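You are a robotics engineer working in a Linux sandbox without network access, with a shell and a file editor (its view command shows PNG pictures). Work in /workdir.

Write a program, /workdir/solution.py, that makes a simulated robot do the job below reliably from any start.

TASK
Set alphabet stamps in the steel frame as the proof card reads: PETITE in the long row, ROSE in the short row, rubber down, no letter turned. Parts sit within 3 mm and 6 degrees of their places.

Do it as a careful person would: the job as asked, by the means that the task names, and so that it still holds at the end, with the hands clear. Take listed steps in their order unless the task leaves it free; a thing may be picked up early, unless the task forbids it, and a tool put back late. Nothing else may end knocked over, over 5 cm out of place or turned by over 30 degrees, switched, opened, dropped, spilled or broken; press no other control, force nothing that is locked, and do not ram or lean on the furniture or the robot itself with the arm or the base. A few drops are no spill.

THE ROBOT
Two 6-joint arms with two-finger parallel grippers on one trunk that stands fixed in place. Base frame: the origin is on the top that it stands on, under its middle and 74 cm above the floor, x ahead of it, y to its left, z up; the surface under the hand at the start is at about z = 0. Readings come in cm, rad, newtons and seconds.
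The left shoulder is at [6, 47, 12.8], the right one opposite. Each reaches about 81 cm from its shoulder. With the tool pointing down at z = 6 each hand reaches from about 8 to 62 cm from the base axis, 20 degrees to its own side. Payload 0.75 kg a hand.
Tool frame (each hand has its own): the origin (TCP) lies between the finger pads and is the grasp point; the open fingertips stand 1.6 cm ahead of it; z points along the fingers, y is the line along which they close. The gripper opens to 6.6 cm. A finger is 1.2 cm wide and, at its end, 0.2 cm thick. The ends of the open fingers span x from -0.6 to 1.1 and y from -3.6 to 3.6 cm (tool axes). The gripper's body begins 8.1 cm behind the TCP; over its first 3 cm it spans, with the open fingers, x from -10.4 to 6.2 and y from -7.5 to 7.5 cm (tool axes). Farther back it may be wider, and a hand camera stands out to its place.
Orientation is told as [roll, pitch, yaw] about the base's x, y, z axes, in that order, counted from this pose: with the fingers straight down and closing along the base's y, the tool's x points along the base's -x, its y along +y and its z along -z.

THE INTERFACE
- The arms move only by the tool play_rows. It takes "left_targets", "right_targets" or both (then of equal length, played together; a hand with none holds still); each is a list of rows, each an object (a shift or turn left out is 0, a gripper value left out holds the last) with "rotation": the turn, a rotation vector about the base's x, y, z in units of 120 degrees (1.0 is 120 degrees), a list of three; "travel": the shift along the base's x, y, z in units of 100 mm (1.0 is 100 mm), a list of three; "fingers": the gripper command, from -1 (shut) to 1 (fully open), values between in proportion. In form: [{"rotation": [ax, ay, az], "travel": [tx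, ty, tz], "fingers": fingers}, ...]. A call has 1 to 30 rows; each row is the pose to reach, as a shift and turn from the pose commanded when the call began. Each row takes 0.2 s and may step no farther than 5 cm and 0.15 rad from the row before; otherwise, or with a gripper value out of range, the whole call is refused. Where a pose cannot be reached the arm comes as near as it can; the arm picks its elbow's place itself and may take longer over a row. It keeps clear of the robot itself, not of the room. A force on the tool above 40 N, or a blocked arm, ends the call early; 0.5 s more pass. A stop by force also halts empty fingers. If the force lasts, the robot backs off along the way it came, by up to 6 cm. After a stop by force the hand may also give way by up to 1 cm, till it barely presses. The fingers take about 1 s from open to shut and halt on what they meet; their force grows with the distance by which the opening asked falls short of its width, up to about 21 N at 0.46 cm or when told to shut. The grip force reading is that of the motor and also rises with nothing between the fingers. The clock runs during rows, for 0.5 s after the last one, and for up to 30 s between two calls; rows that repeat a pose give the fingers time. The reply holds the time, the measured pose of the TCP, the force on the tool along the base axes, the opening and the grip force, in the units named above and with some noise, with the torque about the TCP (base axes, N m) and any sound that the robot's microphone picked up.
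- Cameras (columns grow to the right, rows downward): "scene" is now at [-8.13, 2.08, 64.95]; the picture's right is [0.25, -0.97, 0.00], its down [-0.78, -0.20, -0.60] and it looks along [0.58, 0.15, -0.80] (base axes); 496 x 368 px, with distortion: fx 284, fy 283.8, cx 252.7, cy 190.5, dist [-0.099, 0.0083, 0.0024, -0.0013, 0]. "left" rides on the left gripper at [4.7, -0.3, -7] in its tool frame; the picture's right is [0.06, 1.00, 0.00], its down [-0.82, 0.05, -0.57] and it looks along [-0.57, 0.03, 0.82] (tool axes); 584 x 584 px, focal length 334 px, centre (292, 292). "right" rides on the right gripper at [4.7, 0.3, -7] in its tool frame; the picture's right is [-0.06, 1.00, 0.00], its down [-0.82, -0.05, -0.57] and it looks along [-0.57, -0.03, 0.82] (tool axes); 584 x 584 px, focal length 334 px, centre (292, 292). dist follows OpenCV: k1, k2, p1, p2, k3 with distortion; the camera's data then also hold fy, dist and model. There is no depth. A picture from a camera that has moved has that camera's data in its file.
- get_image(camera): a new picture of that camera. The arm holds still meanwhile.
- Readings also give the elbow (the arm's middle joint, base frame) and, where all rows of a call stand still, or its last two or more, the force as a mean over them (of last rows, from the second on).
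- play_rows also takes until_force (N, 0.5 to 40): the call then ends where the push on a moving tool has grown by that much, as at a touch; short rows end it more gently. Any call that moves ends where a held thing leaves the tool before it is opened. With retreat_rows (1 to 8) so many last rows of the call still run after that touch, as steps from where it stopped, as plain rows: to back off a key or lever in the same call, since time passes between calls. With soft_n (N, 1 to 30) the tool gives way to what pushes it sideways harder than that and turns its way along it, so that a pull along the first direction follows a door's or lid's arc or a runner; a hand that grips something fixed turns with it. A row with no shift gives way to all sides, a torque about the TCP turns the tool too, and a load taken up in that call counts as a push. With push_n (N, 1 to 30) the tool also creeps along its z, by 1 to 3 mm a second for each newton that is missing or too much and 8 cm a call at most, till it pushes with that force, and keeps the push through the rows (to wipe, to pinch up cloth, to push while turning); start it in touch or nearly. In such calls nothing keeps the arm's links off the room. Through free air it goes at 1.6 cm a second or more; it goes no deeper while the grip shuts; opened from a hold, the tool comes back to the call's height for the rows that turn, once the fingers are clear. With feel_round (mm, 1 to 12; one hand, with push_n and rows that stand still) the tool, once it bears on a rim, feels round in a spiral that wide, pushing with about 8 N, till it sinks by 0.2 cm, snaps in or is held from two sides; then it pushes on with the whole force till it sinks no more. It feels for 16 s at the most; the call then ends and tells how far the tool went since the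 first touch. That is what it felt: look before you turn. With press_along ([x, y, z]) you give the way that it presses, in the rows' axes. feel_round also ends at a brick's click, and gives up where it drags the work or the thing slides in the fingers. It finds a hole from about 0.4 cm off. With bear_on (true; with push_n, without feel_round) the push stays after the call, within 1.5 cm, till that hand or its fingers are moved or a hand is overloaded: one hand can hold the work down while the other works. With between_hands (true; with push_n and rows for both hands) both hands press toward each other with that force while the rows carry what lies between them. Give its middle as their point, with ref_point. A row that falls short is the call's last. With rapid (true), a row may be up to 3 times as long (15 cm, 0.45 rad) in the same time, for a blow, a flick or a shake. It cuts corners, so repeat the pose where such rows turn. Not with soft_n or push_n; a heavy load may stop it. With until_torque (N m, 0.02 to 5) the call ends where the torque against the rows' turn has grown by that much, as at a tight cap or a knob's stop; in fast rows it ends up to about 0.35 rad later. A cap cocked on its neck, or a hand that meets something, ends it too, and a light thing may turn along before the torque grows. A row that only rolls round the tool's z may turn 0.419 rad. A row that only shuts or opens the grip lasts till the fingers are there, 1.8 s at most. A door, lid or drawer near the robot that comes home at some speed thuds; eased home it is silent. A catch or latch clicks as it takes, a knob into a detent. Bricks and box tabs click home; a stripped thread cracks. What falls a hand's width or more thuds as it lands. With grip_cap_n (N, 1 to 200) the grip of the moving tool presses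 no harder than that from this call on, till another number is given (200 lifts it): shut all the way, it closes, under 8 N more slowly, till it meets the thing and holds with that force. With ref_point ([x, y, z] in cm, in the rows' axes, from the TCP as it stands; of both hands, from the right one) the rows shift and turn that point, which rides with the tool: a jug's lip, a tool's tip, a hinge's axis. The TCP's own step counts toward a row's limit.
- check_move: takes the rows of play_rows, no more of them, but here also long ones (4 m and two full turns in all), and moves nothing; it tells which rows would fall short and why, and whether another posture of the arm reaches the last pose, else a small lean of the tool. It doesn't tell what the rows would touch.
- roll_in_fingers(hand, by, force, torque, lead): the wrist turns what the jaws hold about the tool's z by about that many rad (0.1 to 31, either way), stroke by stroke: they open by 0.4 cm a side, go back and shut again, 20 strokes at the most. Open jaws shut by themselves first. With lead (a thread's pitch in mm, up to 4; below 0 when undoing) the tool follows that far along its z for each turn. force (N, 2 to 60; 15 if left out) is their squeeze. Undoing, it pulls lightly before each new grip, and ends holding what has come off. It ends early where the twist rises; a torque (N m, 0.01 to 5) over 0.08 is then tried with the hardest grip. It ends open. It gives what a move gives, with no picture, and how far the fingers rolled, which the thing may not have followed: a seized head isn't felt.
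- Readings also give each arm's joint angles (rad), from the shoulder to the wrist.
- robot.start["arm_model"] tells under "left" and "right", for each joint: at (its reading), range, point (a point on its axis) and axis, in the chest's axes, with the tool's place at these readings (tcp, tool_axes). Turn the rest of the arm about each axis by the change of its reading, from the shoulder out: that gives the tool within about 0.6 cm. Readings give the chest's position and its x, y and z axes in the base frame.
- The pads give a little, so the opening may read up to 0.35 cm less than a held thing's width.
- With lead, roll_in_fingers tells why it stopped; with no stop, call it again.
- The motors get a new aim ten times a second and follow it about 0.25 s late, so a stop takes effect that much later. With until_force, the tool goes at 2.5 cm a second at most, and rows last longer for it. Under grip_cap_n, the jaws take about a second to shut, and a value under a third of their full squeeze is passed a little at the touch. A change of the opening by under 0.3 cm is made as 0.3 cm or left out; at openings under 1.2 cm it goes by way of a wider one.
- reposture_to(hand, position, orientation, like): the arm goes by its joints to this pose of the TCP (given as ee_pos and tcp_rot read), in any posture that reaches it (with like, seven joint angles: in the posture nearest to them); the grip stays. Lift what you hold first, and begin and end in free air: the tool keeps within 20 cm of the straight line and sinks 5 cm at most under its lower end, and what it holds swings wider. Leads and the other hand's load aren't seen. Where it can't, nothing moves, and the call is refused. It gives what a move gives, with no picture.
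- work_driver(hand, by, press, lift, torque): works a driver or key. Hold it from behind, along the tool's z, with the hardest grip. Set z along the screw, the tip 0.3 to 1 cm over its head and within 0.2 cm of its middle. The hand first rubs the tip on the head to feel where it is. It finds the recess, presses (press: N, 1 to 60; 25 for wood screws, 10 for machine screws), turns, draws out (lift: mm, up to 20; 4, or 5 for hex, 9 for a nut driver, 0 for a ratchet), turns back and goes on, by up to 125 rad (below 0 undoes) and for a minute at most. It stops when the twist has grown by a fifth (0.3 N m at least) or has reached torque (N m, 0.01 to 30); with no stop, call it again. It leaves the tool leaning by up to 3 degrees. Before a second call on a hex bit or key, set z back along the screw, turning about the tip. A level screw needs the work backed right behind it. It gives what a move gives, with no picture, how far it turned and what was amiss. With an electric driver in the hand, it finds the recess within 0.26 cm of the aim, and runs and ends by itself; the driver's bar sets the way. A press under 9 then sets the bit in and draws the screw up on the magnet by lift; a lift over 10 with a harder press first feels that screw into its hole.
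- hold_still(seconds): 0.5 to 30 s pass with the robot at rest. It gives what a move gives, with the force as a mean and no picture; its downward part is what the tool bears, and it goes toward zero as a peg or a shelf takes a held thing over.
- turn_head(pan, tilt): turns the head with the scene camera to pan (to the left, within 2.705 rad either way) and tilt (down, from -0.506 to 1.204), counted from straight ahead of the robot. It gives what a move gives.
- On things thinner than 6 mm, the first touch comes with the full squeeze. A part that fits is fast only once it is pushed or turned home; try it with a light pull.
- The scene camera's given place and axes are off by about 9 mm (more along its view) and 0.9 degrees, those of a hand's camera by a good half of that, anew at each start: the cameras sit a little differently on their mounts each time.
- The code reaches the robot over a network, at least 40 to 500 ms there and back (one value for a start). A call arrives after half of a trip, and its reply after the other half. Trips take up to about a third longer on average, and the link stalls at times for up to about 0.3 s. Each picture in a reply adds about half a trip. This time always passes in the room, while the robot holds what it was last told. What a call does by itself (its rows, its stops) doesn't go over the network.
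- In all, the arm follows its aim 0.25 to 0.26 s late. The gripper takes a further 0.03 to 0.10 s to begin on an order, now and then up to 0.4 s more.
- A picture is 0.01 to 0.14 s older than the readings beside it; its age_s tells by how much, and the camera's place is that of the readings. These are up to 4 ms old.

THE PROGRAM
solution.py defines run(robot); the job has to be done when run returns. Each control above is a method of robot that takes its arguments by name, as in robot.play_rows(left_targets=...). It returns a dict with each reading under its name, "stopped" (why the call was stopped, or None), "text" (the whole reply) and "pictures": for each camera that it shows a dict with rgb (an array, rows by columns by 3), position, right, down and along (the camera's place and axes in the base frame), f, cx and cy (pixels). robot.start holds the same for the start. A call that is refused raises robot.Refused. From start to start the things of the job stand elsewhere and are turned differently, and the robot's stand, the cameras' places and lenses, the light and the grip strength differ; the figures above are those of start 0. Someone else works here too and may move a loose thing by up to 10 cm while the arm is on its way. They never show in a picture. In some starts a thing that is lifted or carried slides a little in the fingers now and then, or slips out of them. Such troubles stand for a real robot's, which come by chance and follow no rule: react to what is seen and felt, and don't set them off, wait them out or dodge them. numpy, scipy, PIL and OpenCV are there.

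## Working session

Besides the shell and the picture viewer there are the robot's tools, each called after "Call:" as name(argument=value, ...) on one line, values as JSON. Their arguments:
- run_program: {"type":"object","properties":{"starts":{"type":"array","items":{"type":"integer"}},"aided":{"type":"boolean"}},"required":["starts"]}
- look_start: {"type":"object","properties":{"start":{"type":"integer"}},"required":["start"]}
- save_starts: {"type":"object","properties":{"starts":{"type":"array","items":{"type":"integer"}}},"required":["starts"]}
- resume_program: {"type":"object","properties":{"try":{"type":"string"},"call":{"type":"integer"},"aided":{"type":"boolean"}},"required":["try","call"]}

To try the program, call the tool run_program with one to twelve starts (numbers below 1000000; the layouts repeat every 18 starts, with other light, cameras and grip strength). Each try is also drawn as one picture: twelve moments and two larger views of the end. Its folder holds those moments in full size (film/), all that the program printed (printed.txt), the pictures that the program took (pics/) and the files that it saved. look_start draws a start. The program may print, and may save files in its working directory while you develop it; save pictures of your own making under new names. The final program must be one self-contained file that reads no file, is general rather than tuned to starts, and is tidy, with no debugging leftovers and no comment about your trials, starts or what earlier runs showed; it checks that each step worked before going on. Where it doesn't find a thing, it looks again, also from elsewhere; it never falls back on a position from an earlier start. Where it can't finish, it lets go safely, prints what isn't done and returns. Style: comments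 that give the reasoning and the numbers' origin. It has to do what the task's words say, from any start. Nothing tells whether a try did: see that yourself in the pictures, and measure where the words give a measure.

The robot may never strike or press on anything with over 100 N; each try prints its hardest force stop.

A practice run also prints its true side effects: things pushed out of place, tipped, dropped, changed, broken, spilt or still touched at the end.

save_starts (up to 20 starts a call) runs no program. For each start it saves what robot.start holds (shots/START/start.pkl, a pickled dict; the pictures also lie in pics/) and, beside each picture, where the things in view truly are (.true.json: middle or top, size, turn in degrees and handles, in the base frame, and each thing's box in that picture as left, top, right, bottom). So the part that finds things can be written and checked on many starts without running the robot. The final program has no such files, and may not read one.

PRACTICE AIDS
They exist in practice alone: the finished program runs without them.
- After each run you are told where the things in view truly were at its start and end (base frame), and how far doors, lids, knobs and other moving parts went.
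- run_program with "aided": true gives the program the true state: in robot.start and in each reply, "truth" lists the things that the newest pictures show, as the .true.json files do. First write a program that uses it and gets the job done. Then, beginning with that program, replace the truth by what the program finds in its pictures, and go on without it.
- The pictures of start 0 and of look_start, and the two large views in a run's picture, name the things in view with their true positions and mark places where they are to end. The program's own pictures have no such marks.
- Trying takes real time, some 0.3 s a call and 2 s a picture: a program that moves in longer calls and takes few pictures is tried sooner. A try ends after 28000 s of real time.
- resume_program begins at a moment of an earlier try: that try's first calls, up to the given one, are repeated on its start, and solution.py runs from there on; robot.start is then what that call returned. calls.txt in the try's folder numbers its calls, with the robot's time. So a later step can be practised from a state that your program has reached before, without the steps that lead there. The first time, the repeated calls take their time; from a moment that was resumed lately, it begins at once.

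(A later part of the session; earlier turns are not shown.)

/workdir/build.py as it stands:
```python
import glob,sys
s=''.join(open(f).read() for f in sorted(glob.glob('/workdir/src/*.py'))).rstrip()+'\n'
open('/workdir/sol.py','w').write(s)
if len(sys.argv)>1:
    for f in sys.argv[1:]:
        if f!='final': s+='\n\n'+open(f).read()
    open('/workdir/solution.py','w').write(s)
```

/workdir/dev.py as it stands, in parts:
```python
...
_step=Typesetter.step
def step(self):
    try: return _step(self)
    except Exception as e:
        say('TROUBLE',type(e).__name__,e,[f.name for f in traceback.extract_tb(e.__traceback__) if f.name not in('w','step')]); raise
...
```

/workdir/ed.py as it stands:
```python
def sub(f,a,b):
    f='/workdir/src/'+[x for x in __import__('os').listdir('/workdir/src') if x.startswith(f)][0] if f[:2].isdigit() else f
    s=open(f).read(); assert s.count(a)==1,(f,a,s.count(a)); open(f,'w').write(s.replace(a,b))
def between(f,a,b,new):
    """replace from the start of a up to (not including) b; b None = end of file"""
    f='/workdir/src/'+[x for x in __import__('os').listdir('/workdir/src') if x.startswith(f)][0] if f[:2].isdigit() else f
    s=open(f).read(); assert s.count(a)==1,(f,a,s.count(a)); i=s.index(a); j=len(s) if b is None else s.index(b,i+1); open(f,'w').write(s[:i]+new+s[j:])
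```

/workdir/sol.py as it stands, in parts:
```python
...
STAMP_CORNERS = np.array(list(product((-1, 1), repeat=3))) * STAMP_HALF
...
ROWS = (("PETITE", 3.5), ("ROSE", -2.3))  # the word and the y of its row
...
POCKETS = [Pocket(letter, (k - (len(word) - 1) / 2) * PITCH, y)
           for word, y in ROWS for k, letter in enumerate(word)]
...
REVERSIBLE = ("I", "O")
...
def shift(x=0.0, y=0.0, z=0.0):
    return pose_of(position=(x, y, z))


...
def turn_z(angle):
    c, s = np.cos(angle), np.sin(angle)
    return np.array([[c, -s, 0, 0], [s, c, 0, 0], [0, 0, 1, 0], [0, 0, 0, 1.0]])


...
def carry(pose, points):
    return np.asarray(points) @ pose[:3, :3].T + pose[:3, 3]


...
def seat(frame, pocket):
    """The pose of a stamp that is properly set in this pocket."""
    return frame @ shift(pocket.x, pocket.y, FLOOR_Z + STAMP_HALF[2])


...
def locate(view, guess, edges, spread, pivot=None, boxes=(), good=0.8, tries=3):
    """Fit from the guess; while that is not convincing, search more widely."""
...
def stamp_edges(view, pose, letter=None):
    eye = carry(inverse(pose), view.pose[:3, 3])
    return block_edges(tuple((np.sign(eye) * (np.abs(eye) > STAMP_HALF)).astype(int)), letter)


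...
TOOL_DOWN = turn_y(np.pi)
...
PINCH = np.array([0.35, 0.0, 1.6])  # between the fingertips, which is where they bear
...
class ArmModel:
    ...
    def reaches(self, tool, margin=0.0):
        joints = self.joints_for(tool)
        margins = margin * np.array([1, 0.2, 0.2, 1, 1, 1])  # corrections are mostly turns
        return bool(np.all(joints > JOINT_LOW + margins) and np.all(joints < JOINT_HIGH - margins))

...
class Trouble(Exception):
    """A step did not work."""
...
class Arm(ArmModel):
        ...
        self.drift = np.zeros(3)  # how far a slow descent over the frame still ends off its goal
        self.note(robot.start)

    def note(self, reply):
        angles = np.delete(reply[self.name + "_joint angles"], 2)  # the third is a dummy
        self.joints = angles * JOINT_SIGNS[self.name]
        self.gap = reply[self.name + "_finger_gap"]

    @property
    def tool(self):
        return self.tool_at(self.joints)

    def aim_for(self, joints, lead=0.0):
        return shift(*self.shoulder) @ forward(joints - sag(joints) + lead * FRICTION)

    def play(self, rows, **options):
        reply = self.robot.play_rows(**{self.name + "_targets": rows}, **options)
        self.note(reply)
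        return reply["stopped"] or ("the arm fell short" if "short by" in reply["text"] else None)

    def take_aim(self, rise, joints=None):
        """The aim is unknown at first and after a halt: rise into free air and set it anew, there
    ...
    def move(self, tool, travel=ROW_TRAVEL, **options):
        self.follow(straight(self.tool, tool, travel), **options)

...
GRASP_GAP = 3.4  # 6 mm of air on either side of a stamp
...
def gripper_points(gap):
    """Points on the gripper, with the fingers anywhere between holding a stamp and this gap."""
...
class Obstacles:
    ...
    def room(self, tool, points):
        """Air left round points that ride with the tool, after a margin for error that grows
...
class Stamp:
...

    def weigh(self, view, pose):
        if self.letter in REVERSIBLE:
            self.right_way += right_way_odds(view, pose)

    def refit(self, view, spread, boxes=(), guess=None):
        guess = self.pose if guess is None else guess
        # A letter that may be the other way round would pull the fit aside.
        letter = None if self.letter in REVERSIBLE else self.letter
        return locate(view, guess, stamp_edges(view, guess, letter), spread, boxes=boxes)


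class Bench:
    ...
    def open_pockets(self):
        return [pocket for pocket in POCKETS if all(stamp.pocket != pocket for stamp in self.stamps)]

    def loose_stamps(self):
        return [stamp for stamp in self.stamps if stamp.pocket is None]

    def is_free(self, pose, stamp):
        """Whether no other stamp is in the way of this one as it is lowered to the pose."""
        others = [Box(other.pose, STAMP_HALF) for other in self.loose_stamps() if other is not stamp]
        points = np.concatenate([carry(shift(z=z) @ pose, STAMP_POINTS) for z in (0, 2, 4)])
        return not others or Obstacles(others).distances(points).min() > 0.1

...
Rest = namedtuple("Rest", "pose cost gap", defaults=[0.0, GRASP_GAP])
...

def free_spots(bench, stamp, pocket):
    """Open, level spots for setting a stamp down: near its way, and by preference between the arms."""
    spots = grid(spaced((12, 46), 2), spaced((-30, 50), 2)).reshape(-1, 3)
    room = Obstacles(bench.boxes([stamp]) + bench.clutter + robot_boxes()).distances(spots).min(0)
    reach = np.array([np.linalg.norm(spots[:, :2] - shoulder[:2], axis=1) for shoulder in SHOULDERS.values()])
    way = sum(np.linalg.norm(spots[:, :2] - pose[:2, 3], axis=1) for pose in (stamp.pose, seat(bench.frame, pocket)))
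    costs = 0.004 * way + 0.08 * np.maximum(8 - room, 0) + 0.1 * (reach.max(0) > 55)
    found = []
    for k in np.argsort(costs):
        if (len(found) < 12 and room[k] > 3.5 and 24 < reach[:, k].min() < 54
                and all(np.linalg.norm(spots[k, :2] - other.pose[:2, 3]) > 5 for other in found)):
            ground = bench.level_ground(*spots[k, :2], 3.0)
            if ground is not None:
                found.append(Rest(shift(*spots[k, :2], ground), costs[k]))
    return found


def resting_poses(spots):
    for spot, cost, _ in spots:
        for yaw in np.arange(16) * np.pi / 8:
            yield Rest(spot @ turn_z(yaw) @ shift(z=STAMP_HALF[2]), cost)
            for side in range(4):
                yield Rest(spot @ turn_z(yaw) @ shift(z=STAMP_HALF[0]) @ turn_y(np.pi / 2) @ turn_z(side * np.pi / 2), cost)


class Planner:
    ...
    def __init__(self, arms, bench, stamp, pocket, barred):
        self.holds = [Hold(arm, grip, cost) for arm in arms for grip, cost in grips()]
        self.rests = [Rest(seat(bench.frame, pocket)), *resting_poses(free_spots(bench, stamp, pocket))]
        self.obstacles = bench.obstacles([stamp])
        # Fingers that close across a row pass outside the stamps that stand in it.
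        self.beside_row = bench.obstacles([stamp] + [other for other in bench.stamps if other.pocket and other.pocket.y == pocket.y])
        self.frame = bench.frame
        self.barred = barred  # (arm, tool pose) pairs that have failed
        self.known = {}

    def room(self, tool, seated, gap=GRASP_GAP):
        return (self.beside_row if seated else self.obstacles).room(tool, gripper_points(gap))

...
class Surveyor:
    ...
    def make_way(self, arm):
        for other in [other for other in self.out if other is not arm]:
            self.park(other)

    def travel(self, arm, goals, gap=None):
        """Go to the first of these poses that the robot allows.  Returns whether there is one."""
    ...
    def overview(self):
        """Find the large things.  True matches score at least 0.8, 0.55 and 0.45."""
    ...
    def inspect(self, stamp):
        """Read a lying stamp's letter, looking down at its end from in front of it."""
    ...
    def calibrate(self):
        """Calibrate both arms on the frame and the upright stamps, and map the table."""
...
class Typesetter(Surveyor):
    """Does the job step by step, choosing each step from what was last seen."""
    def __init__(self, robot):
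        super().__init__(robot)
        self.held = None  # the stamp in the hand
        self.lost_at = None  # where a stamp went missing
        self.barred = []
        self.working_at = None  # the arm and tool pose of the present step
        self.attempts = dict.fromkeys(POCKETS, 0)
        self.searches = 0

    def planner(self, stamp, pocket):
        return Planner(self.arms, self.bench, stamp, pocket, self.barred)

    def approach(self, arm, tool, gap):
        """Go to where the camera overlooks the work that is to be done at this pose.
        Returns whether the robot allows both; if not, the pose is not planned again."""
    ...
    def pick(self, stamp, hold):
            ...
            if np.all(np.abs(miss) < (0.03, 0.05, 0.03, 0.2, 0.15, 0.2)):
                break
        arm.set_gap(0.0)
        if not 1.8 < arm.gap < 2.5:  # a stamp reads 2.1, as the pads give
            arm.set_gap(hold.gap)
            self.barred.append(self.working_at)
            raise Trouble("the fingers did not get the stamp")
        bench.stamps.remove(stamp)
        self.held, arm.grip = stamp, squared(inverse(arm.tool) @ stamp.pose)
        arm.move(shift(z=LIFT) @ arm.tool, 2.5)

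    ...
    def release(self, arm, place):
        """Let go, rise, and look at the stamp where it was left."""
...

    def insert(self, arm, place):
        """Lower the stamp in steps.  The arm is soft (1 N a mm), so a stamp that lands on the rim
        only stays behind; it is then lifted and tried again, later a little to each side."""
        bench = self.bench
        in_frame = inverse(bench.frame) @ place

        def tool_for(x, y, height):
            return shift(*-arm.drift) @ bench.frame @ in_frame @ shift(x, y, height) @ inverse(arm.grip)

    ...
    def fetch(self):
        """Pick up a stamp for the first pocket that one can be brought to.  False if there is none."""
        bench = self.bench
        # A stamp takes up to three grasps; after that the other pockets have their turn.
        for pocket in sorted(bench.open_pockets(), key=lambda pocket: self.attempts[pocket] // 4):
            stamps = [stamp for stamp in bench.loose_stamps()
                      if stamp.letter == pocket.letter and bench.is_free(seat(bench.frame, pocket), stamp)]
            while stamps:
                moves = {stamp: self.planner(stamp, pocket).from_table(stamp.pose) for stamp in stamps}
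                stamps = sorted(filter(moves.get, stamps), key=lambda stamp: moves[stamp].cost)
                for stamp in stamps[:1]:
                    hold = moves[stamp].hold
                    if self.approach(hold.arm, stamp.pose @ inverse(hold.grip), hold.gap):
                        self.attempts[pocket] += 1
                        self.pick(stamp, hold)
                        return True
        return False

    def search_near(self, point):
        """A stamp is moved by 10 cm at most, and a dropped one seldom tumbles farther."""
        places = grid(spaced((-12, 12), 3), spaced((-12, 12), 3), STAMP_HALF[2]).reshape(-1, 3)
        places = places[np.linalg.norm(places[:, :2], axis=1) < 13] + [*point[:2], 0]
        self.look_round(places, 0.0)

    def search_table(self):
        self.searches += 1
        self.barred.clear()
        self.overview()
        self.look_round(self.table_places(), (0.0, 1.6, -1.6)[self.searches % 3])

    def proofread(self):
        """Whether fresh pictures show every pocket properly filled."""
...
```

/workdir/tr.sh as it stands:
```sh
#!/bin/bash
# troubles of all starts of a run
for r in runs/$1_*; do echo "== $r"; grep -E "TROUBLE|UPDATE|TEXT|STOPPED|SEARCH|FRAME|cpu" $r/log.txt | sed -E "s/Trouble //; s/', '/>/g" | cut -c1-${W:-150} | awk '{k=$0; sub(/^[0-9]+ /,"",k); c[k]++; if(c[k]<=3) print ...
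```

View /workdir/v/a.png

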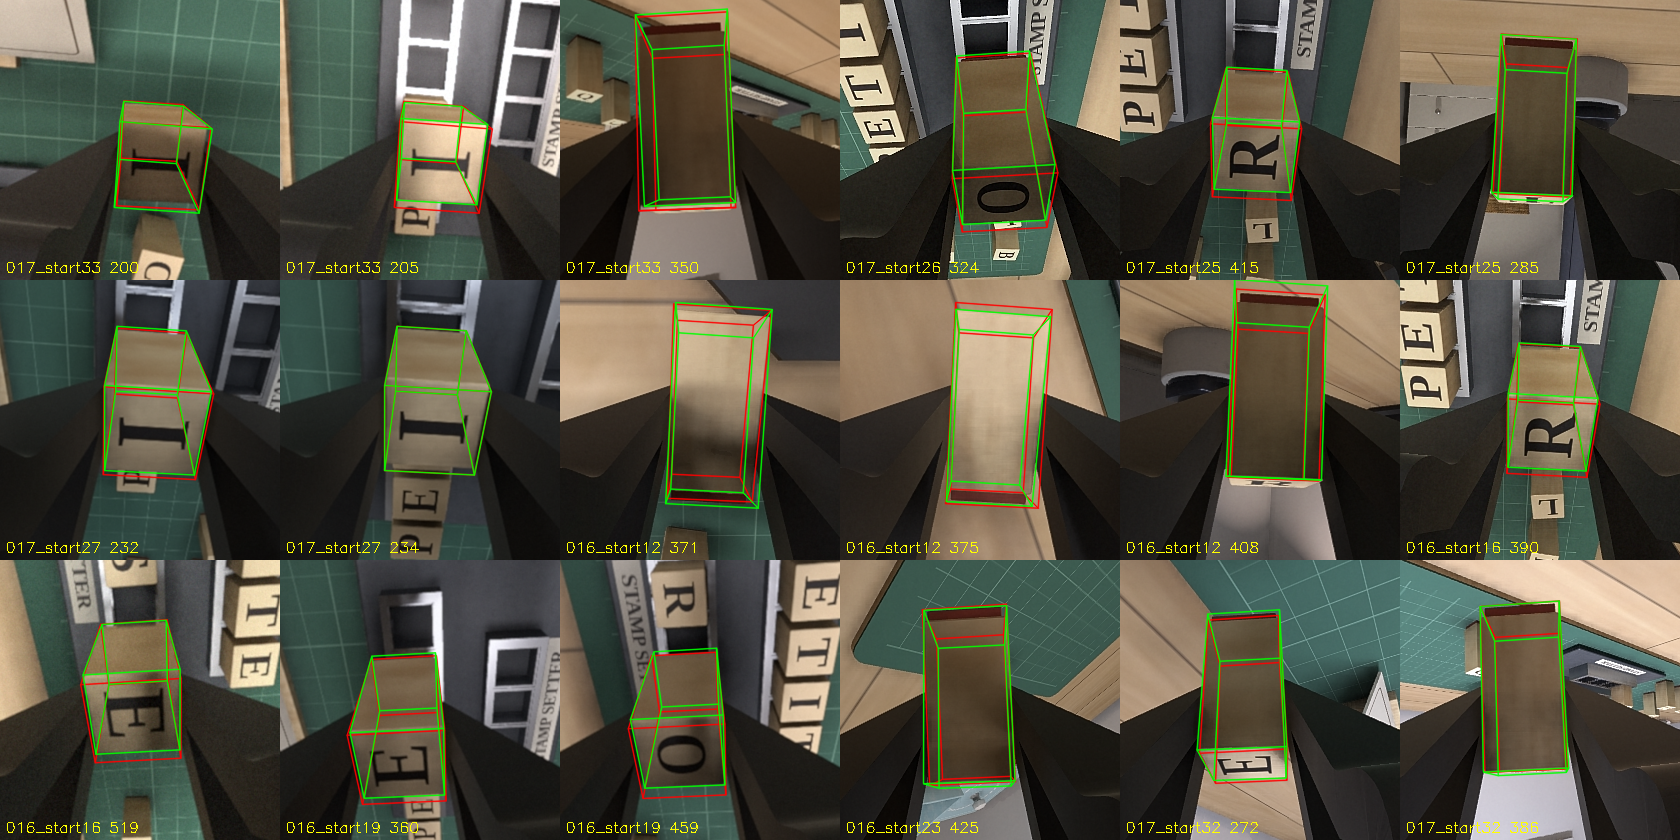

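```bash
cd /workdir && export OMP_NUM_THREADS=1 OPENBLAS_NUM_THREADS=1 && cat > e3.py <<'E'
from ed import *
sub('80','''        # A letter that may be the other way round would pull the fit aside.
        letter = None if self.letter in REVERSIBLE else self.letter
        return locate(view, guess, stamp_edges(view, guess, letter), spread, boxes=boxes)''','''        return locate(view, guess, stamp_edges(view, guess, self.letter), spread, boxes=boxes)''')
sub('80','''    def weigh(self''','''    @property
    def lying(self):
        return abs(self.pose[2, 2]) < 0.7

    def weigh(self''')
sub('95','''    def insert(self, arm, place):''','''    def put_aside(self, arm):
        """Free the hand of a stamp that cannot be delivered: lower it onto a free spot as it hangs."""
        obstacles, corners = self.bench.obstacles(), carry(TOOL_DOWN @ arm.grip, STAMP_CORNERS)
        height = max(-corners[:, 2].min(), PINCH[2] + 0.3)
        spots = product(free_spots(self.bench, self.held, arm.tool), np.arange(8) * np.pi / 4)
        hovers = (spot.pose @ turn_z(yaw) @ shift(z=height + 2) @ TOOL_DOWN for spot, yaw in spots)
        if not self.travel(arm, (tool for tool in hovers if arm.reaches(tool, 0.1)
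                                 and obstacles.room(shift(z=-2) @ tool, gripper_points(GRASP_GAP)) > 0)):
            raise Trouble("there is no room to set the stamp down")
        arm.move(shift(z=-2) @ arm.tool, 0.4)
        self.release(arm, arm.tool @ arm.grip)

    def insert(self, arm, place):''')
sub('85','def free_spots(bench, stamp, pocket):','def free_spots(bench, stamp, goal):')
sub('85','(stamp.pose, seat(bench.frame, pocket)))','(stamp.pose, goal))')
sub('85','''        self.rests = [Rest(seat(bench.frame, pocket)), *resting_poses(free_spots(bench, stamp, pocket))]''','''        goal = seat(bench.frame, pocket)
        self.rests = [Rest(goal), *resting_poses(free_spots(bench, stamp, goal))]''')
sub('95','''            stamps = [stamp for stamp in bench.loose_stamps()
                      if stamp.letter == pocket.letter and bench.is_free(seat(bench.frame, pocket), stamp)]
''','''            # Where the letter is not to be seen, a stamp that hides its own is the best bet.
            letter = pocket.letter if any(stamp.letter == pocket.letter for stamp in bench.loose_stamps()) else None
            stamps = [stamp for stamp in bench.loose_stamps()
                      if stamp.letter == letter and bench.is_free(seat(bench.frame, pocket), stamp)]
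''')
sub('95','''        self.held, arm.grip = stamp, squared''','''        self.deliveries = 0
        self.held, arm.grip = stamp, squared''')
sub('95','''        self.lost_at = None  #''','''        self.deliveries = 0  # how often it has been tried with this grip
        self.lost_at = None  #''')
between('95','''    def step(self):''',None,'''    def recover(self):
        """Get a halted arm going again, and do not plan the pose at which it was halted."""
        if self.working_at and self.working_at[0].aim is None:
            self.barred.append(self.working_at)
        self.working_at = None
        for arm in self.arms:
            if arm.aim is None:
                arm.take_aim(4)

    def step(self):
        """Do what is most pressing.  Returns whether the job is done."""
        bench = self.bench
        self.recover()
        unread = [stamp for stamp in bench.stamps if stamp.letter is None and stamp.lying and stamp.inspections < 2]
        if not bench.stamps:
            self.overview()
            self.calibrate()
        elif self.held:
            self.deliveries += 1
            (self.deliver if self.deliveries <= 5 else self.put_aside)(self.holder)
        elif self.lost_at is not None:
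            point, self.lost_at = self.lost_at, None
            self.search_near(point)
        elif not bench.open_pockets():
            return self.proofread()
        elif unread:
            self.inspect(unread[0])
        elif not self.fetch():
            self.search_table()
        return False

    def withdraw(self):
        """Put down what is held and get both hands clear.  Returns True when that is done."""
        self.recover()
        if self.held:
            self.put_aside(self.holder)
        self.make_way(None)
        return True

    def attempt(self, action):
        try:
            return action()
        except (Trouble, self.robot.Refused) as trouble:
            self.last_trouble = trouble
            return False


def run(robot):
    job, done = Typesetter(robot), False
    for _ in range(120):  # ten stamps take about 30 steps
        done = job.attempt(job.step)
        if done or job.searches > 3:
            break
    clear = any(job.attempt(job.withdraw) for _ in range(4))
    if done:
        print("PETITE and ROSE are set.")
    else:
        missing = job.bench.open_pockets()
        rows = ["".join("_" if pocket in missing else pocket.letter for pocket in POCKETS if pocket.y == y)
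                for _, y in ROWS]
        print(f"Not done: the rows read {' and '.join(rows)}.  Last trouble: {job.last_trouble}.")
    if not clear:
        print("The arms could not be parked.")
''')
sub('95','''        self.searches = 0
''','''        self.searches = 0
        self.last_trouble = "a stamp is not to be found or not to be reached"

    @property
    def holder(self):
        return next(arm for arm in self.arms if arm.grip is not None)
''')
E
python3 e3.py && python3 build.py dev.py && python3 -c "import sol"
```

```text
(no output)
```

Call:
run_program(starts=[1001,20002,300003,41004,5005,600006,70007,808008,9009,123456], aided=true)

```text
start 1001: the program ran to its end; ended at 667 s after 477 calls; force stops 0; side effects: none; picture: runs/018_start1001/film.png
truly, at the start (base frame, cm): steel stamp frame middle [29.4, 17.0, 1.8], turned -90.0 degrees; letter p stamp middle [41.0, 30.9, 2.9], turned -159.0 degrees; letter e stamp middle [37.2, -19.7, 2.9], turned -179.0 degrees; letter t stamp middle [42.4, 47.7, 2.9], turned 157.0 degrees; letter i stamp middle [39.0, -2.3, 2.9], turned 76.0 degrees; letter t stamp middle [29.7, 50.8, 2.9], turned -169.0 degrees; letter e stamp middle [32.7, -16.5, 2.9], turned 115.0 degrees; letter r stamp middle [23.9, 50.9, 2.9], turned -28.0 degrees; letter o stamp middle [17.4, -10.9, 1.1], turned 108.0 degrees; letter s stamp middle [44.9, 38.1, 2.9], turned 27.0 degrees; letter e stamp middle [42.3, -12.5, 2.9], turned -75.0 degrees; letter c stamp middle [32.0, 2.0, 2.9], turned 170.0 degrees; proof card middle [45.1, 17.0, 6.8], turned -90.0 degrees; letter q stamp middle [26.0, -4.0, 2.9], turned 89.0 degrees; green craft board middle [35.0, 17.0, 0.3], turned -90.0 degrees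; letter l stamp middle [26.0, 32.0, 2.9], turned 7.0 degrees
truly, at the end (base frame, cm): steel stamp frame middle [29.4, 17.0, 1.8], turned -90.0 degrees; letter p stamp middle [32.9, 23.5, 3.7], turned -89.0 degrees; letter e stamp middle [32.9, 10.5, 3.7], turned -90.0 degrees; letter t stamp middle [32.9, 13.1, 3.7], turned -90.0 degrees; letter i stamp middle [32.9, 15.7, 3.7], turned -90.0 degrees; letter t stamp middle [32.9, 18.3, 3.7], turned -90.0 degrees; letter e stamp middle [32.9, 20.9, 3.7], turned -90.0 degrees; letter r stamp middle [27.1, 20.9, 3.7], turned -90.0 degrees; letter o stamp middle [27.1, 18.3, 3.7], turned -89.0 degrees; letter s stamp middle [27.1, 15.7, 3.7], turned -90.0 degrees; letter e stamp middle [27.1, 13.1, 3.7], turned -90.0 degrees; keepsake box middle [34.5, -45.0, 2.4], turned -90.0 degrees; letter f stamp middle [32.0, 38.0, 2.9], turned 84.0 degrees; letter b stamp middle [26.0, 38.0, 2.9], turned 81.0 degrees; letter l stamp middle [26.0, 32.0, 2.9], turned 7.0 degrees; keepsake lid middle [59.0, -45.0, 1.9], turned -90.0 degrees
PETITE and ROSE are set.

start 20002: the program ran to its end; ended at 484 s after 478 calls; force stops 0; side effects: none; picture: runs/018_start20002/film.png
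truly, at the start (base frame, cm): steel stamp frame middle [29.4, 22.0, 1.8], turned -90.0 degrees; letter p stamp middle [40.5, 42.1, 2.9], turned 43.0 degrees; letter e stamp middle [33.4, -12.6, 2.9], turned 125.0 degrees; letter t stamp middle [42.4, 56.7, 2.9], turned -145.0 degrees; letter i stamp middle [45.5, 8.1, 2.9], turned 39.0 degrees; letter t stamp middle [46.8, 44.9, 2.9], turned -167.0 degrees; letter e stamp middle [26.9, 7.1, 2.9], turned -146.0 degrees; letter r stamp middle [28.3, 55.3, 2.9], turned 168.0 degrees; letter o stamp middle [23.5, -8.9, 2.9], turned 89.0 degrees; letter s stamp middle [47.2, 38.6, 2.9], turned 140.0 degrees; letter e stamp middle [39.8, -1.9, 2.9], turned -137.0 degrees; letter q stamp middle [26.0, 1.0, 2.9], turned 89.0 degrees; letter c stamp middle [32.0, 7.0, 2.9], turned 170.0 degrees; green craft board middle [35.0, 22.0, 0.3], turned -90.0 degrees; proof card middle [45.1, 22.0, 6.8], turned -90.0 degrees; letter l stamp middle [26.0, 37.0, 2.9], turned 7.0 degrees
truly, at the end (base frame, cm): steel stamp frame middle [29.4, 22.0, 1.8], turned -90.0 degrees; letter p stamp middle [32.9, 28.5, 3.7], turned -90.0 degrees; letter e stamp middle [32.9, 15.5, 3.7], turned -90.0 degrees; letter t stamp middle [32.9, 23.3, 3.7], turned -89.0 degrees; letter i stamp middle [32.9, 20.7, 3.7], turned -90.0 degrees; letter t stamp middle [32.9, 18.1, 3.7], turned -90.0 degrees; letter e stamp middle [32.9, 25.9, 3.7], turned -90.0 degrees; letter r stamp middle [27.1, 25.9, 3.7], turned -90.0 degrees; letter o stamp middle [27.1, 23.3, 3.7], turned -90.0 degrees; letter s stamp middle [27.1, 20.7, 3.7], turned -90.0 degrees; letter e stamp middle [27.1, 18.1, 3.7], turned -90.0 degrees; letter f stamp middle [32.0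, 43.0, 2.9], turned 84.0 degrees; letter b stamp middle [26.0, 43.0, 2.9], turned 81.0 degrees; keepsake box middle [34.5, -40.0, 2.4], turned -90.0 degrees; letter l stamp middle [26.0, 37.0, 2.9], turned 7.0 degrees; proof card middle [45.1, 22.0, 6.8], turned -90.0 degrees
PETITE and ROSE are set.

start 300003: the program ran to its end; ended at 561 s after 494 calls; force stops 0; side effects: none; picture: runs/018_start300003/film.png
truly, at the start (base frame, cm): steel stamp frame middle [29.4, 12.0, 1.8], turned -90.0 degrees; letter p stamp middle [45.7, 33.6, 2.9], turned 156.0 degrees; letter e stamp middle [46.2, -18.6, 2.9], turned 96.0 degrees; letter t stamp middle [39.9, 45.6, 2.9], turned -124.0 degrees; letter i stamp middle [39.7, -1.9, 2.9], turned 2.0 degrees; letter t stamp middle [29.2, 48.4, 2.9], turned -32.0 degrees; letter e stamp middle [38.4, -21.9, 2.9], turned -20.0 degrees; letter r stamp middle [23.5, 42.2, 2.9], turned -28.0 degrees; letter o stamp middle [17.4, -15.4, 1.1], turned 108.0 degrees; letter s stamp middle [40.3, 31.2, 2.9], turned 16.0 degrees; letter e stamp middle [26.0, -1.8, 2.9], turned -20.0 degrees; letter c stamp middle [32.0, -3.0, 2.9], turned 170.0 degrees; proof card middle [45.1, 12.0, 6.8], turned -90.0 degrees; green craft board middle [35.0, 12.0, 0.3], turned -90.0 degrees; letter q stamp middle [26.0, -9.0, 2.9], turned 89.0 degrees; letter l stamp middle [26.0, 27.0, 2.9], turned 7.0 degrees
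truly, at the end (base frame, cm): steel stamp frame middle [29.4, 12.0, 1.8], turned -90.0 degrees; letter p stamp middle [32.9, 18.5, 3.7], turned -91.0 degrees; letter e stamp middle [27.1, 8.1, 3.7], turned -90.0 degrees; letter t stamp middle [32.9, 13.3, 3.7], turned -90.0 degrees; letter i stamp middle [32.9, 10.7, 3.7], turned -90.0 degrees; letter t stamp middle [32.9, 8.1, 3.7], turned -90.0 degrees; letter e stamp middle [32.9, 5.5, 3.7], turned -89.0 degrees; letter r stamp middle [27.1, 15.9, 3.7], turned -90.0 degrees; letter o stamp middle [27.1, 13.3, 3.7], turned -90.0 degrees; letter s stamp middle [27.1, 10.7, 3.7], turned -90.0 degrees; letter e stamp middle [32.9, 15.9, 3.7], turned -90.0 degrees; keepsake box middle [34.5, -50.0, 2.4], turned -90.0 degrees; letter f stamp middle [32.0, 33.0, 2.9], turned 84.0 degrees; letter b stamp middle [26.0, 33.0, 2.9], turned 81.0 degrees; letter l stamp middle [26.0, 27.0, 2.9], turned 7.0 degrees; keepsake lid middle [59.0, -50.0, 1.9], turned -90.0 degrees
PETITE and ROSE are set.

start 41004: the program ran to its end; ended at 622 s after 575 calls; force stops 0; side effects: none; picture: runs/018_start41004/film.png
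truly, at the start (base frame, cm): steel stamp frame middle [29.4, 22.0, 1.8], turned -90.0 degrees; letter p stamp middle [42.9, 41.3, 2.9], turned -107.0 degrees; letter e stamp middle [43.1, -8.0, 2.9], turned 86.0 degrees; letter t stamp middle [30.3, 55.0, 2.9], turned -168.0 degrees; letter i stamp middle [47.4, 4.4, 2.9], turned -68.0 degrees; letter t stamp middle [30.6, 34.6, 2.9], turned -176.0 degrees; letter e stamp middle [32.4, -7.8, 2.9], turned 56.0 degrees; letter r stamp middle [23.2, 50.3, 2.9], turned -65.0 degrees; letter o stamp middle [21.0, 0.7, 2.9], turned 151.0 degrees; letter s stamp middle [36.0, 43.5, 2.9], turned -122.0 degrees; letter e stamp middle [37.2, -17.7, 1.1], turned 84.0 degrees; letter q stamp middle [26.0, 1.0, 2.9], turned 89.0 degrees; letter c stamp middle [32.0, 7.0, 2.9], turned 170.0 degrees; green craft board middle [35.0, 22.0, 0.3], turned -90.0 degrees; proof card middle [45.1, 22.0, 6.8], turned -90.0 degrees; letter l stamp middle [26.0, 37.0, 2.9], turned 7.0 degrees
truly, at the end (base frame, cm): steel stamp frame middle [29.4, 22.0, 1.8], turned -90.0 degrees; letter p stamp middle [32.9, 28.5, 3.7], turned -90.0 degrees; letter e stamp middle [32.9, 15.5, 3.7], turned -90.0 degrees; letter t stamp middle [32.9, 23.3, 3.7], turned -90.0 degrees; letter i stamp middle [32.9, 20.7, 3.7], turned -90.0 degrees; letter t stamp middle [32.9, 18.1, 3.7], turned -90.0 degrees; letter e stamp middle [32.9, 25.9, 3.7], turned -90.0 degrees; letter r stamp middle [27.1, 25.9, 3.7], turned -90.0 degrees; letter o stamp middle [27.1, 23.3, 3.7], turned -90.0 degrees; letter s stamp middle [27.1, 20.7, 3.7], turned -90.0 degrees; letter e stamp middle [27.1, 18.1, 3.7], turned -90.0 degrees; letter f stamp middle [32.0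, 43.0, 2.9], turned 84.0 degrees; letter b stamp middle [26.0, 43.0, 2.9], turned 81.0 degrees; keepsake box middle [34.5, -40.0, 2.4], turned -90.0 degrees; letter l stamp middle [26.0, 37.0, 2.9], turned 7.0 degrees; green craft board middle [35.0, 22.0, 0.3], turned -90.0 degrees
PETITE and ROSE are set.

start 5005: the program ran to its end; ended at 700 s after 500 calls; force stops 0; side effects: none; picture: runs/018_start5005/film.png
truly, at the start (base frame, cm): steel stamp frame middle [29.4, -3.0, 1.8], turned -90.0 degrees; letter p stamp middle [38.0, 12.0, 2.9], turned 90.0 degrees; letter e stamp middle [47.2, -25.5, 2.9], turned 123.0 degrees; letter t stamp middle [40.8, 26.6, 2.9], turned 28.0 degrees; letter i stamp middle [43.4, -16.8, 2.9], turned 165.0 degrees; letter t stamp middle [20.6, 12.2, 2.9], turned -37.0 degrees; letter e stamp middle [37.5, -25.0, 2.9], turned 64.0 degrees; letter r stamp middle [18.0, 33.4, 2.3], turned 77.0 degrees; letter o stamp middle [16.2, -26.9, 2.3], turned 73.0 degrees; letter s stamp middle [45.1, 14.8, 2.9], turned -51.0 degrees; letter e stamp middle [21.5, -21.6, 2.9], turned -9.0 degrees; letter q stamp middle [26.0, -24.0, 2.9], turned 89.0 degrees; napkin middle [54.9, 58.5, 2.5], its own corners [[58.0, 67.7, 0.2], [52.7, 61.9, 1.0], [56.8, 46.8, 0.0], [61.9, 49.4, 4.8]], 18% lying open; letter c stamp middle [32.0, -18.0, 2.9], turned 170.0 degrees; keepsake box middle [34.5, -65.0, 2.4], turned -90.0 degrees; letter f stamp middle [32.0, 18.0, 2.9], turned 84.0 degrees
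truly, at the end (base frame, cm): steel stamp frame middle [29.4, -3.0, 1.8], turned -90.0 degrees; letter p stamp middle [32.9, 3.5, 3.7], turned -90.0 degrees; letter e stamp middle [32.9, 0.9, 3.7], turned -90.0 degrees; letter t stamp middle [32.9, -1.7, 3.7], turned -90.0 degrees; letter i stamp middle [32.9, -4.3, 3.7], turned -90.0 degrees; letter t stamp middle [32.9, -6.9, 3.7], turned -90.0 degrees; letter e stamp middle [32.9, -9.5, 3.7], turned -90.0 degrees; letter r stamp middle [27.1, 0.9, 3.7], turned -90.0 degrees; letter o stamp middle [27.1, -1.7, 3.7], turned -90.0 degrees; letter s stamp middle [27.1, -4.3, 3.7], turned -90.0 degrees; letter e stamp middle [27.1, -6.9, 3.7], turned -90.0 degrees; keepsake box middle [34.5, -65.0, 2.4], turned -90.0 degrees; letter q stamp middle [26.0, -24.0, 2.9], turned 89.0 degrees; napkin middle [54.9, 58.5, 2.5], its own corners [[58.0, 67.7, 0.2], [52.7, 61.9, 1.0], [56.8, 46.8, 0.0], [61.9, 49.4, 4.8]], 18% lying open; letter f stamp middle [32.0, 18.0, 2.9], turned 84.0 degrees; letter c stamp middle [32.0, -18.0, 2.9], turned 170.0 degrees
PETITE and ROSE are set.

start 600006: the program ran to its end; ended at 799 s after 638 calls; force stops 0; side effects: none; picture: runs/018_start600006/film.png
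truly, at the start (base frame, cm): steel stamp frame middle [29.4, 17.0, 1.8], turned -90.0 degrees; letter p stamp middle [38.0, 32.0, 2.9], turned 90.0 degrees; letter e stamp middle [42.9, -16.5, 2.9], turned -79.0 degrees; letter t stamp middle [36.2, 47.5, 2.9], turned 24.0 degrees; letter i stamp middle [35.9, -3.7, 2.9], turned 96.0 degrees; letter t stamp middle [41.2, 46.3, 2.9], turned 107.0 degrees; letter e stamp middle [37.2, -16.7, 2.9], turned -8.0 degrees; letter r stamp middle [17.7, 39.2, 1.1], turned -76.0 degrees; letter o stamp middle [21.2, -6.0, 2.9], turned 109.0 degrees; letter s stamp middle [44.3, 38.7, 2.9], turned -31.0 degrees; letter e stamp middle [43.8, -12.1, 2.9], turned 13.0 degrees; letter c stamp middle [32.0, 2.0, 2.9], turned 170.0 degrees; green craft board middle [35.0, 17.0, 0.3], turned -90.0 degrees; letter q stamp middle [26.0, -4.0, 2.9], turned 89.0 degrees; proof card middle [45.1, 17.0, 6.8], turned -90.0 degrees; letter l stamp middle [26.0, 32.0, 2.9], turned 7.0 degrees
truly, at the end (base frame, cm): steel stamp frame middle [29.4, 17.0, 1.8], turned -90.0 degrees; letter p stamp middle [32.9, 23.5, 3.7], turned -90.0 degrees; letter e stamp middle [32.9, 10.5, 3.7], turned -90.0 degrees; letter t stamp middle [32.9, 18.3, 3.7], turned -90.0 degrees; letter i stamp middle [32.9, 15.7, 3.7], turned -90.0 degrees; letter t stamp middle [32.9, 13.1, 3.7], turned -90.0 degrees; letter e stamp middle [32.9, 20.9, 3.7], turned -90.0 degrees; letter r stamp middle [27.1, 20.9, 3.7], turned -90.0 degrees; letter o stamp middle [27.1, 18.3, 3.7], turned -90.0 degrees; letter s stamp middle [27.1, 15.7, 3.7], turned -90.0 degrees; letter e stamp middle [27.1, 13.1, 3.7], turned -90.0 degrees; keepsake box middle [34.5, -45.0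, 2.4], turned -90.0 degrees; letter f stamp middle [32.0, 38.0, 2.9], turned 84.0 degrees; letter b stamp middle [26.0, 38.0, 2.9], turned 81.0 degrees; letter l stamp middle [26.0, 32.0, 2.9], turned 7.0 degrees; keepsake lid middle [59.0, -45.0, 1.9], turned -90.0 degrees
PETITE and ROSE are set.

start 70007: the program ran to its end; ended at 654 s after 615 calls; force stops 0; side effects: none; picture: runs/018_start70007/film.png
truly, at the start (base frame, cm): steel stamp frame middle [28.5, 13.4, 1.8], turned -89.0 degrees; letter p stamp middle [39.2, 27.9, 2.9], turned -119.0 degrees; letter e stamp middle [35.1, -15.0, 2.9], turned 57.0 degrees; letter t stamp middle [31.2, 44.0, 2.9], turned -82.0 degrees; letter i stamp middle [43.8, -3.6, 2.9], turned 158.0 degrees; letter t stamp middle [45.9, 44.1, 2.9], turned -25.0 degrees; letter e stamp middle [39.0, -19.1, 2.9], turned 12.0 degrees; letter r stamp middle [25.5, 48.7, 2.9], turned -42.0 degrees; letter o stamp middle [16.4, -15.2, 1.1], turned 159.0 degrees; letter s stamp middle [37.3, 19.7, 2.9], turned 9.0 degrees; letter e stamp middle [33.6, -22.2, 2.9], turned 37.0 degrees; letter c stamp middle [31.4, -1.5, 2.9], turned 171.0 degrees; proof card middle [44.2, 13.7, 6.8], turned -89.0 degrees; green craft board middle [34.1, 13.5, 0.3], turned -89.0 degrees; letter q stamp middle [25.6, -7.6, 2.9], turned 90.0 degrees; letter l stamp middle [24.8, 28.4, 2.9], turned 8.0 degrees
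truly, at the end (base frame, cm): steel stamp frame middle [28.6, 13.4, 1.8], turned -89.0 degrees; letter p stamp middle [31.9, 20.0, 3.7], turned -89.0 degrees; letter e stamp middle [32.0, 17.4, 3.7], turned -89.0 degrees; letter t stamp middle [32.0, 14.8, 3.7], turned -89.0 degrees; letter i stamp middle [32.1, 12.2, 3.7], turned -89.0 degrees; letter t stamp middle [32.2, 9.6, 3.7], turned -88.0 degrees; letter e stamp middle [32.2, 7.0, 3.7], turned -89.0 degrees; letter r stamp middle [26.2, 17.2, 3.7], turned -89.0 degrees; letter o stamp middle [26.2, 14.7, 3.7], turned -89.0 degrees; letter s stamp middle [26.3, 12.0, 3.7], turned -89.0 degrees; letter e stamp middle [26.3, 9.5, 3.7], turned -87.0 degrees; keepsake box middle [34.5, -50.0, 2.4], turned -90.0 degrees; letter f stamp middle [30.7, 34.5, 2.9], turned 85.0 degrees; letter b stamp middle [24.7, 34.4, 2.9], turned 82.0 degrees; letter l stamp middle [24.8, 28.4, 2.9], turned 8.0 degrees; keepsake lid middle [59.0, -50.0, 1.9], turned -90.0 degrees
PETITE and ROSE are set.

start 808008: the program ran to its end; ended at 517 s after 508 calls; force stops 0; side effects: none; picture: runs/018_start808008/film.png
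truly, at the start (base frame, cm): steel stamp frame middle [28.3, 22.8, 1.8], turned -91.0 degrees; letter p stamp middle [36.6, 3.6, 2.9], turned 132.0 degrees; letter e stamp middle [32.4, -16.3, 2.3], turned -5.0 degrees; letter t stamp middle [45.8, 47.5, 2.9], turned 17.0 degrees; letter i stamp middle [41.0, 8.6, 2.9], turned -147.0 degrees; letter t stamp middle [36.7, 63.8, 1.1], turned 179.0 degrees; letter e stamp middle [33.6, -7.0, 2.9], turned 116.0 degrees; letter r stamp middle [19.9, 47.1, 2.9], turned -135.0 degrees; letter o stamp middle [22.4, -12.8, 2.9], turned 107.0 degrees; letter s stamp middle [44.4, 41.5, 2.9], turned 121.0 degrees; letter e stamp middle [20.4, 2.1, 2.9], turned 17.0 degrees; letter q stamp middle [24.7, 1.9, 2.9], turned 89.0 degrees; letter c stamp middle [30.8, 7.8, 2.9], turned 169.0 degrees; green craft board middle [33.9, 22.8, 0.3], turned -91.0 degrees; proof card middle [44.0, 22.7, 6.8], turned -91.0 degrees; letter l stamp middle [25.1, 37.9, 2.9], turned 7.0 degrees
truly, at the end (base frame, cm): steel stamp frame middle [28.4, 22.8, 1.8], turned -91.0 degrees; letter p stamp middle [31.9, 29.3, 3.7], turned -90.0 degrees; letter e stamp middle [26.0, 19.0, 3.7], turned -90.0 degrees; letter t stamp middle [31.9, 24.1, 3.7], turned -91.0 degrees; letter i stamp middle [31.9, 21.5, 3.7], turned -91.0 degrees; letter t stamp middle [31.8, 18.9, 3.7], turned -91.0 degrees; letter e stamp middle [31.8, 16.3, 3.7], turned -91.0 degrees; letter r stamp middle [26.1, 26.8, 3.7], turned -90.0 degrees; letter o stamp middle [26.1, 24.1, 3.7], turned -91.0 degrees; letter s stamp middle [26.1, 21.6, 3.7], turned -90.0 degrees; letter e stamp middle [31.9, 26.7, 3.7], turned -90.0 degrees; letter f stamp middle [31.1,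 43.8, 2.9], turned 83.0 degrees; letter b stamp middle [25.1, 43.9, 2.9], turned 81.0 degrees; keepsake box middle [34.5, -40.0, 2.4], turned -90.0 degrees; letter l stamp middle [25.1, 37.9, 2.9], turned 7.0 degrees; proof card middle [44.0, 22.7, 6.8], turned -91.0 degrees
PETITE and ROSE are set.

start 9009: the program ran to its end; ended at 483 s after 488 calls; force stops 0; side effects: none; picture: runs/018_start9009/film.png
truly, at the start (base frame, cm): steel stamp frame middle [29.4, 7.0, 1.8], turned -90.0 degrees; letter p stamp middle [46.8, 23.8, 2.9], turned 75.0 degrees; letter e stamp middle [20.9, 20.4, 2.9], turned 46.0 degrees; letter t stamp middle [40.8, 36.7, 2.9], turned -116.0 degrees; letter i stamp middle [44.9, -11.4, 2.9], turned 137.0 degrees; letter t stamp middle [45.6, 32.0, 2.9], turned 81.0 degrees; letter e stamp middle [30.9, -18.3, 2.9], turned 82.0 degrees; letter r stamp middle [25.2, 37.5, 2.9], turned -155.0 degrees; letter o stamp middle [7.7, -16.0, 2.3], turned 41.0 degrees; letter s stamp middle [40.9, 24.4, 2.9], turned 95.0 degrees; letter e stamp middle [45.0, -17.1, 2.9], turned -140.0 degrees; green craft board middle [35.0, 7.0, 0.3], turned -90.0 degrees; proof card middle [45.1, 7.0, 6.8], turned -90.0 degrees; letter l stamp middle [26.0, 22.0, 2.9], turned 7.0 degrees; letter c stamp middle [32.0, -8.0, 2.9], turned 170.0 degrees; letter f stamp middle [32.0, 28.0, 2.9], turned 84.0 degrees
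truly, at the end (base frame, cm): steel stamp frame middle [29.4, 7.0, 1.8], turned -90.0 degrees; letter p stamp middle [32.9, 13.5, 3.7], turned -90.0 degrees; letter e stamp middle [32.9, 10.9, 3.7], turned -90.0 degrees; letter t stamp middle [32.9, 8.3, 3.7], turned -90.0 degrees; letter i stamp middle [32.9, 5.7, 3.7], turned -90.0 degrees; letter t stamp middle [32.9, 3.1, 3.7], turned -90.0 degrees; letter e stamp middle [27.1, 3.1, 3.7], turned -90.0 degrees; letter r stamp middle [27.1, 10.9, 3.7], turned -90.0 degrees; letter o stamp middle [27.1, 8.3, 3.7], turned -91.0 degrees; letter s stamp middle [27.1, 5.7, 3.7], turned -90.0 degrees; letter e stamp middle [32.9, 0.5, 3.7], turned -90.0 degrees; keepsake box middle [34.5, -55.0, 2.4], turned -90.0 degrees; letter f stamp middle [32.0, 28.0, 2.9], turned 84.0 degrees; letter b stamp middle [26.0, 28.0, 2.9], turned 81.0 degrees; letter l stamp middle [26.0, 22.0, 2.9], turned 7.0 degrees; keepsake lid middle [59.0, -55.0, 1.9], turned -90.0 degrees
PETITE and ROSE are set.

start 123456: the program ran to its end; ended at 598 s after 588 calls; force stops 0; side effects: none; picture: runs/018_start123456/film.png
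truly, at the start (base frame, cm): steel stamp frame middle [29.4, 17.0, 1.8], turned -90.0 degrees; letter p stamp middle [38.0, 32.0, 2.9], turned 90.0 degrees; letter e stamp middle [42.9, -16.5, 2.9], turned -79.0 degrees; letter t stamp middle [36.2, 47.5, 2.9], turned 24.0 degrees; letter i stamp middle [35.9, -3.7, 2.9], turned 96.0 degrees; letter t stamp middle [41.2, 46.3, 2.9], turned 107.0 degrees; letter e stamp middle [37.2, -16.7, 2.9], turned -8.0 degrees; letter r stamp middle [17.7, 39.2, 1.1], turned -76.0 degrees; letter o stamp middle [21.2, -6.0, 2.9], turned 109.0 degrees; letter s stamp middle [44.3, 38.7, 2.9], turned -31.0 degrees; letter e stamp middle [43.8, -12.1, 2.9], turned 13.0 degrees; letter c stamp middle [32.0, 2.0, 2.9], turned 170.0 degrees; green craft board middle [35.0, 17.0, 0.3], turned -90.0 degrees; letter q stamp middle [26.0, -4.0, 2.9], turned 89.0 degrees; proof card middle [45.1, 17.0, 6.8], turned -90.0 degrees; letter l stamp middle [26.0, 32.0, 2.9], turned 7.0 degrees
truly, at the end (base frame, cm): steel stamp frame middle [29.4, 17.0, 1.8], turned -90.0 degrees; letter p stamp middle [32.9, 23.5, 3.7], turned -90.0 degrees; letter e stamp middle [32.9, 10.5, 3.7], turned -90.0 degrees; letter t stamp middle [32.9, 18.3, 3.7], turned -90.0 degrees; letter i stamp middle [32.9, 15.7, 3.7], turned -90.0 degrees; letter t stamp middle [32.9, 13.1, 3.7], turned -90.0 degrees; letter e stamp middle [32.9, 20.9, 3.7], turned -90.0 degrees; letter r stamp middle [27.1, 20.9, 3.7], turned -90.0 degrees; letter o stamp middle [27.1, 18.3, 3.7], turned -90.0 degrees; letter s stamp middle [27.1, 15.7, 3.7], turned -90.0 degrees; letter e stamp middle [27.1, 13.1, 3.7], turned -90.0 degrees; keepsake box middle [34.5, -45.0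, 2.4], turned -90.0 degrees; letter f stamp middle [32.0, 38.0, 2.9], turned 84.0 degrees; letter b stamp middle [26.0, 38.0, 2.9], turned 81.0 degrees; letter l stamp middle [26.0, 32.0, 2.9], turned 7.0 degrees; keepsake lid middle [59.0, -45.0, 1.9], turned -90.0 degrees
PETITE and ROSE are set.
```

```bash
cd /workdir; ./tr.sh 018; cp -r src keep/src_018
```

```text
== runs/018_start1001
1 TEXT left hand out of reach, approached as far as the arm can: row 3 (row 3: joint 5 at its end (1 is at the shoulder); short by 0.7 cm and 0.0 rad)
477 cpu 16 clock 667.3
== runs/018_start123456
180 TROUBLE the stamp has moved in the fingers ['deliver>insert>foot>check_grip']
321 TROUBLE the stamp has moved in the fingers ['deliver>insert>foot>check_grip']
364 TROUBLE the planned place no longer fits ['deliver']
385 TROUBLE the planned grasp no longer fits ['fetch>pick>look_before_reaching']
588 cpu 29 clock 597.8
== runs/018_start20002
163 TROUBLE the stamp has moved in the fingers ['deliver>insert>foot>check_grip']
218 TROUBLE the stamp has moved in the fingers ['deliver>insert>foot>check_grip']
394 TROUBLE the stamp has moved in the fingers ['deliver>insert>foot>check_grip']
478 cpu 16 clock 484.3
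== runs/018_start300003
494 cpu 17 clock 561.0
== runs/018_start41004
451 STOPPED stopped in row 14 (right hand): the held thing left the tool; the commanded pose is now the measured one
451 TROUBLE stopped in row 14 (right hand): the held thing left the tool; the commanded pose is now the measured one ['deliver>set_down>follow']
454 TROUBLE the E has gone missing ['deliver>study_grip>lose']
454 SEARCH_NEAR [15.24 -1.1   7.55]
457   UPDATE gone [] new ['None(18.9,4.4,1.1|176|87)']
503 TROUBLE the planned grasp no longer fits ['fetch>pick>look_before_reaching']
575 cpu 25 clock 621.6
== runs/018_start5005
500 cpu 16 clock 699.8
== runs/018_start600006
328 TEXT left hand out of reach, approached as far as the arm can: row 2 (row 2: the arm would meet the robot's body; short by 0.4 cm and 0.0 rad)
328 TROUBLE the arm fell short ['fetch>pick>move>follow']
360 TEXT left hand out of reach, approached as far as the arm can: row 4 (row 4: joint 5 at its end (1 is at the shoulder); short by 0.4 cm and 0.0 ra
360 TROUBLE the arm fell short ['fetch>approach>travel>follow']
361 TEXT left hand out of reach, approached as far as the arm can: row 1 (row 1: joint 5 at its end (1 is at the shoulder); short by 1.1 cm and 0.0 ra
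588 TROUBLE the planned place no longer fits ['deliver']
638 cpu 30 clock 799.0
== runs/018_start70007
201 TROUBLE the stamp has moved in the fingers ['deliver>insert>foot>check_grip']
274 TROUBLE the frame is not under the hand ['deliver>insert>goes_in>foot']
342 TROUBLE the stamp has moved in the fingers ['deliver>insert>goes_in>foot>check_grip']
494 TROUBLE the stamp has moved in the fingers ['deliver>insert>foot>check_grip']
615 cpu 18 clock 653.5
== runs/018_start808008
508 cpu 16 clock 517.2
== runs/018_start9009
316 TROUBLE the stamp has moved in the fingers ['deliver>insert>foot>check_grip']
488 cpu 14 clock 483.2
```

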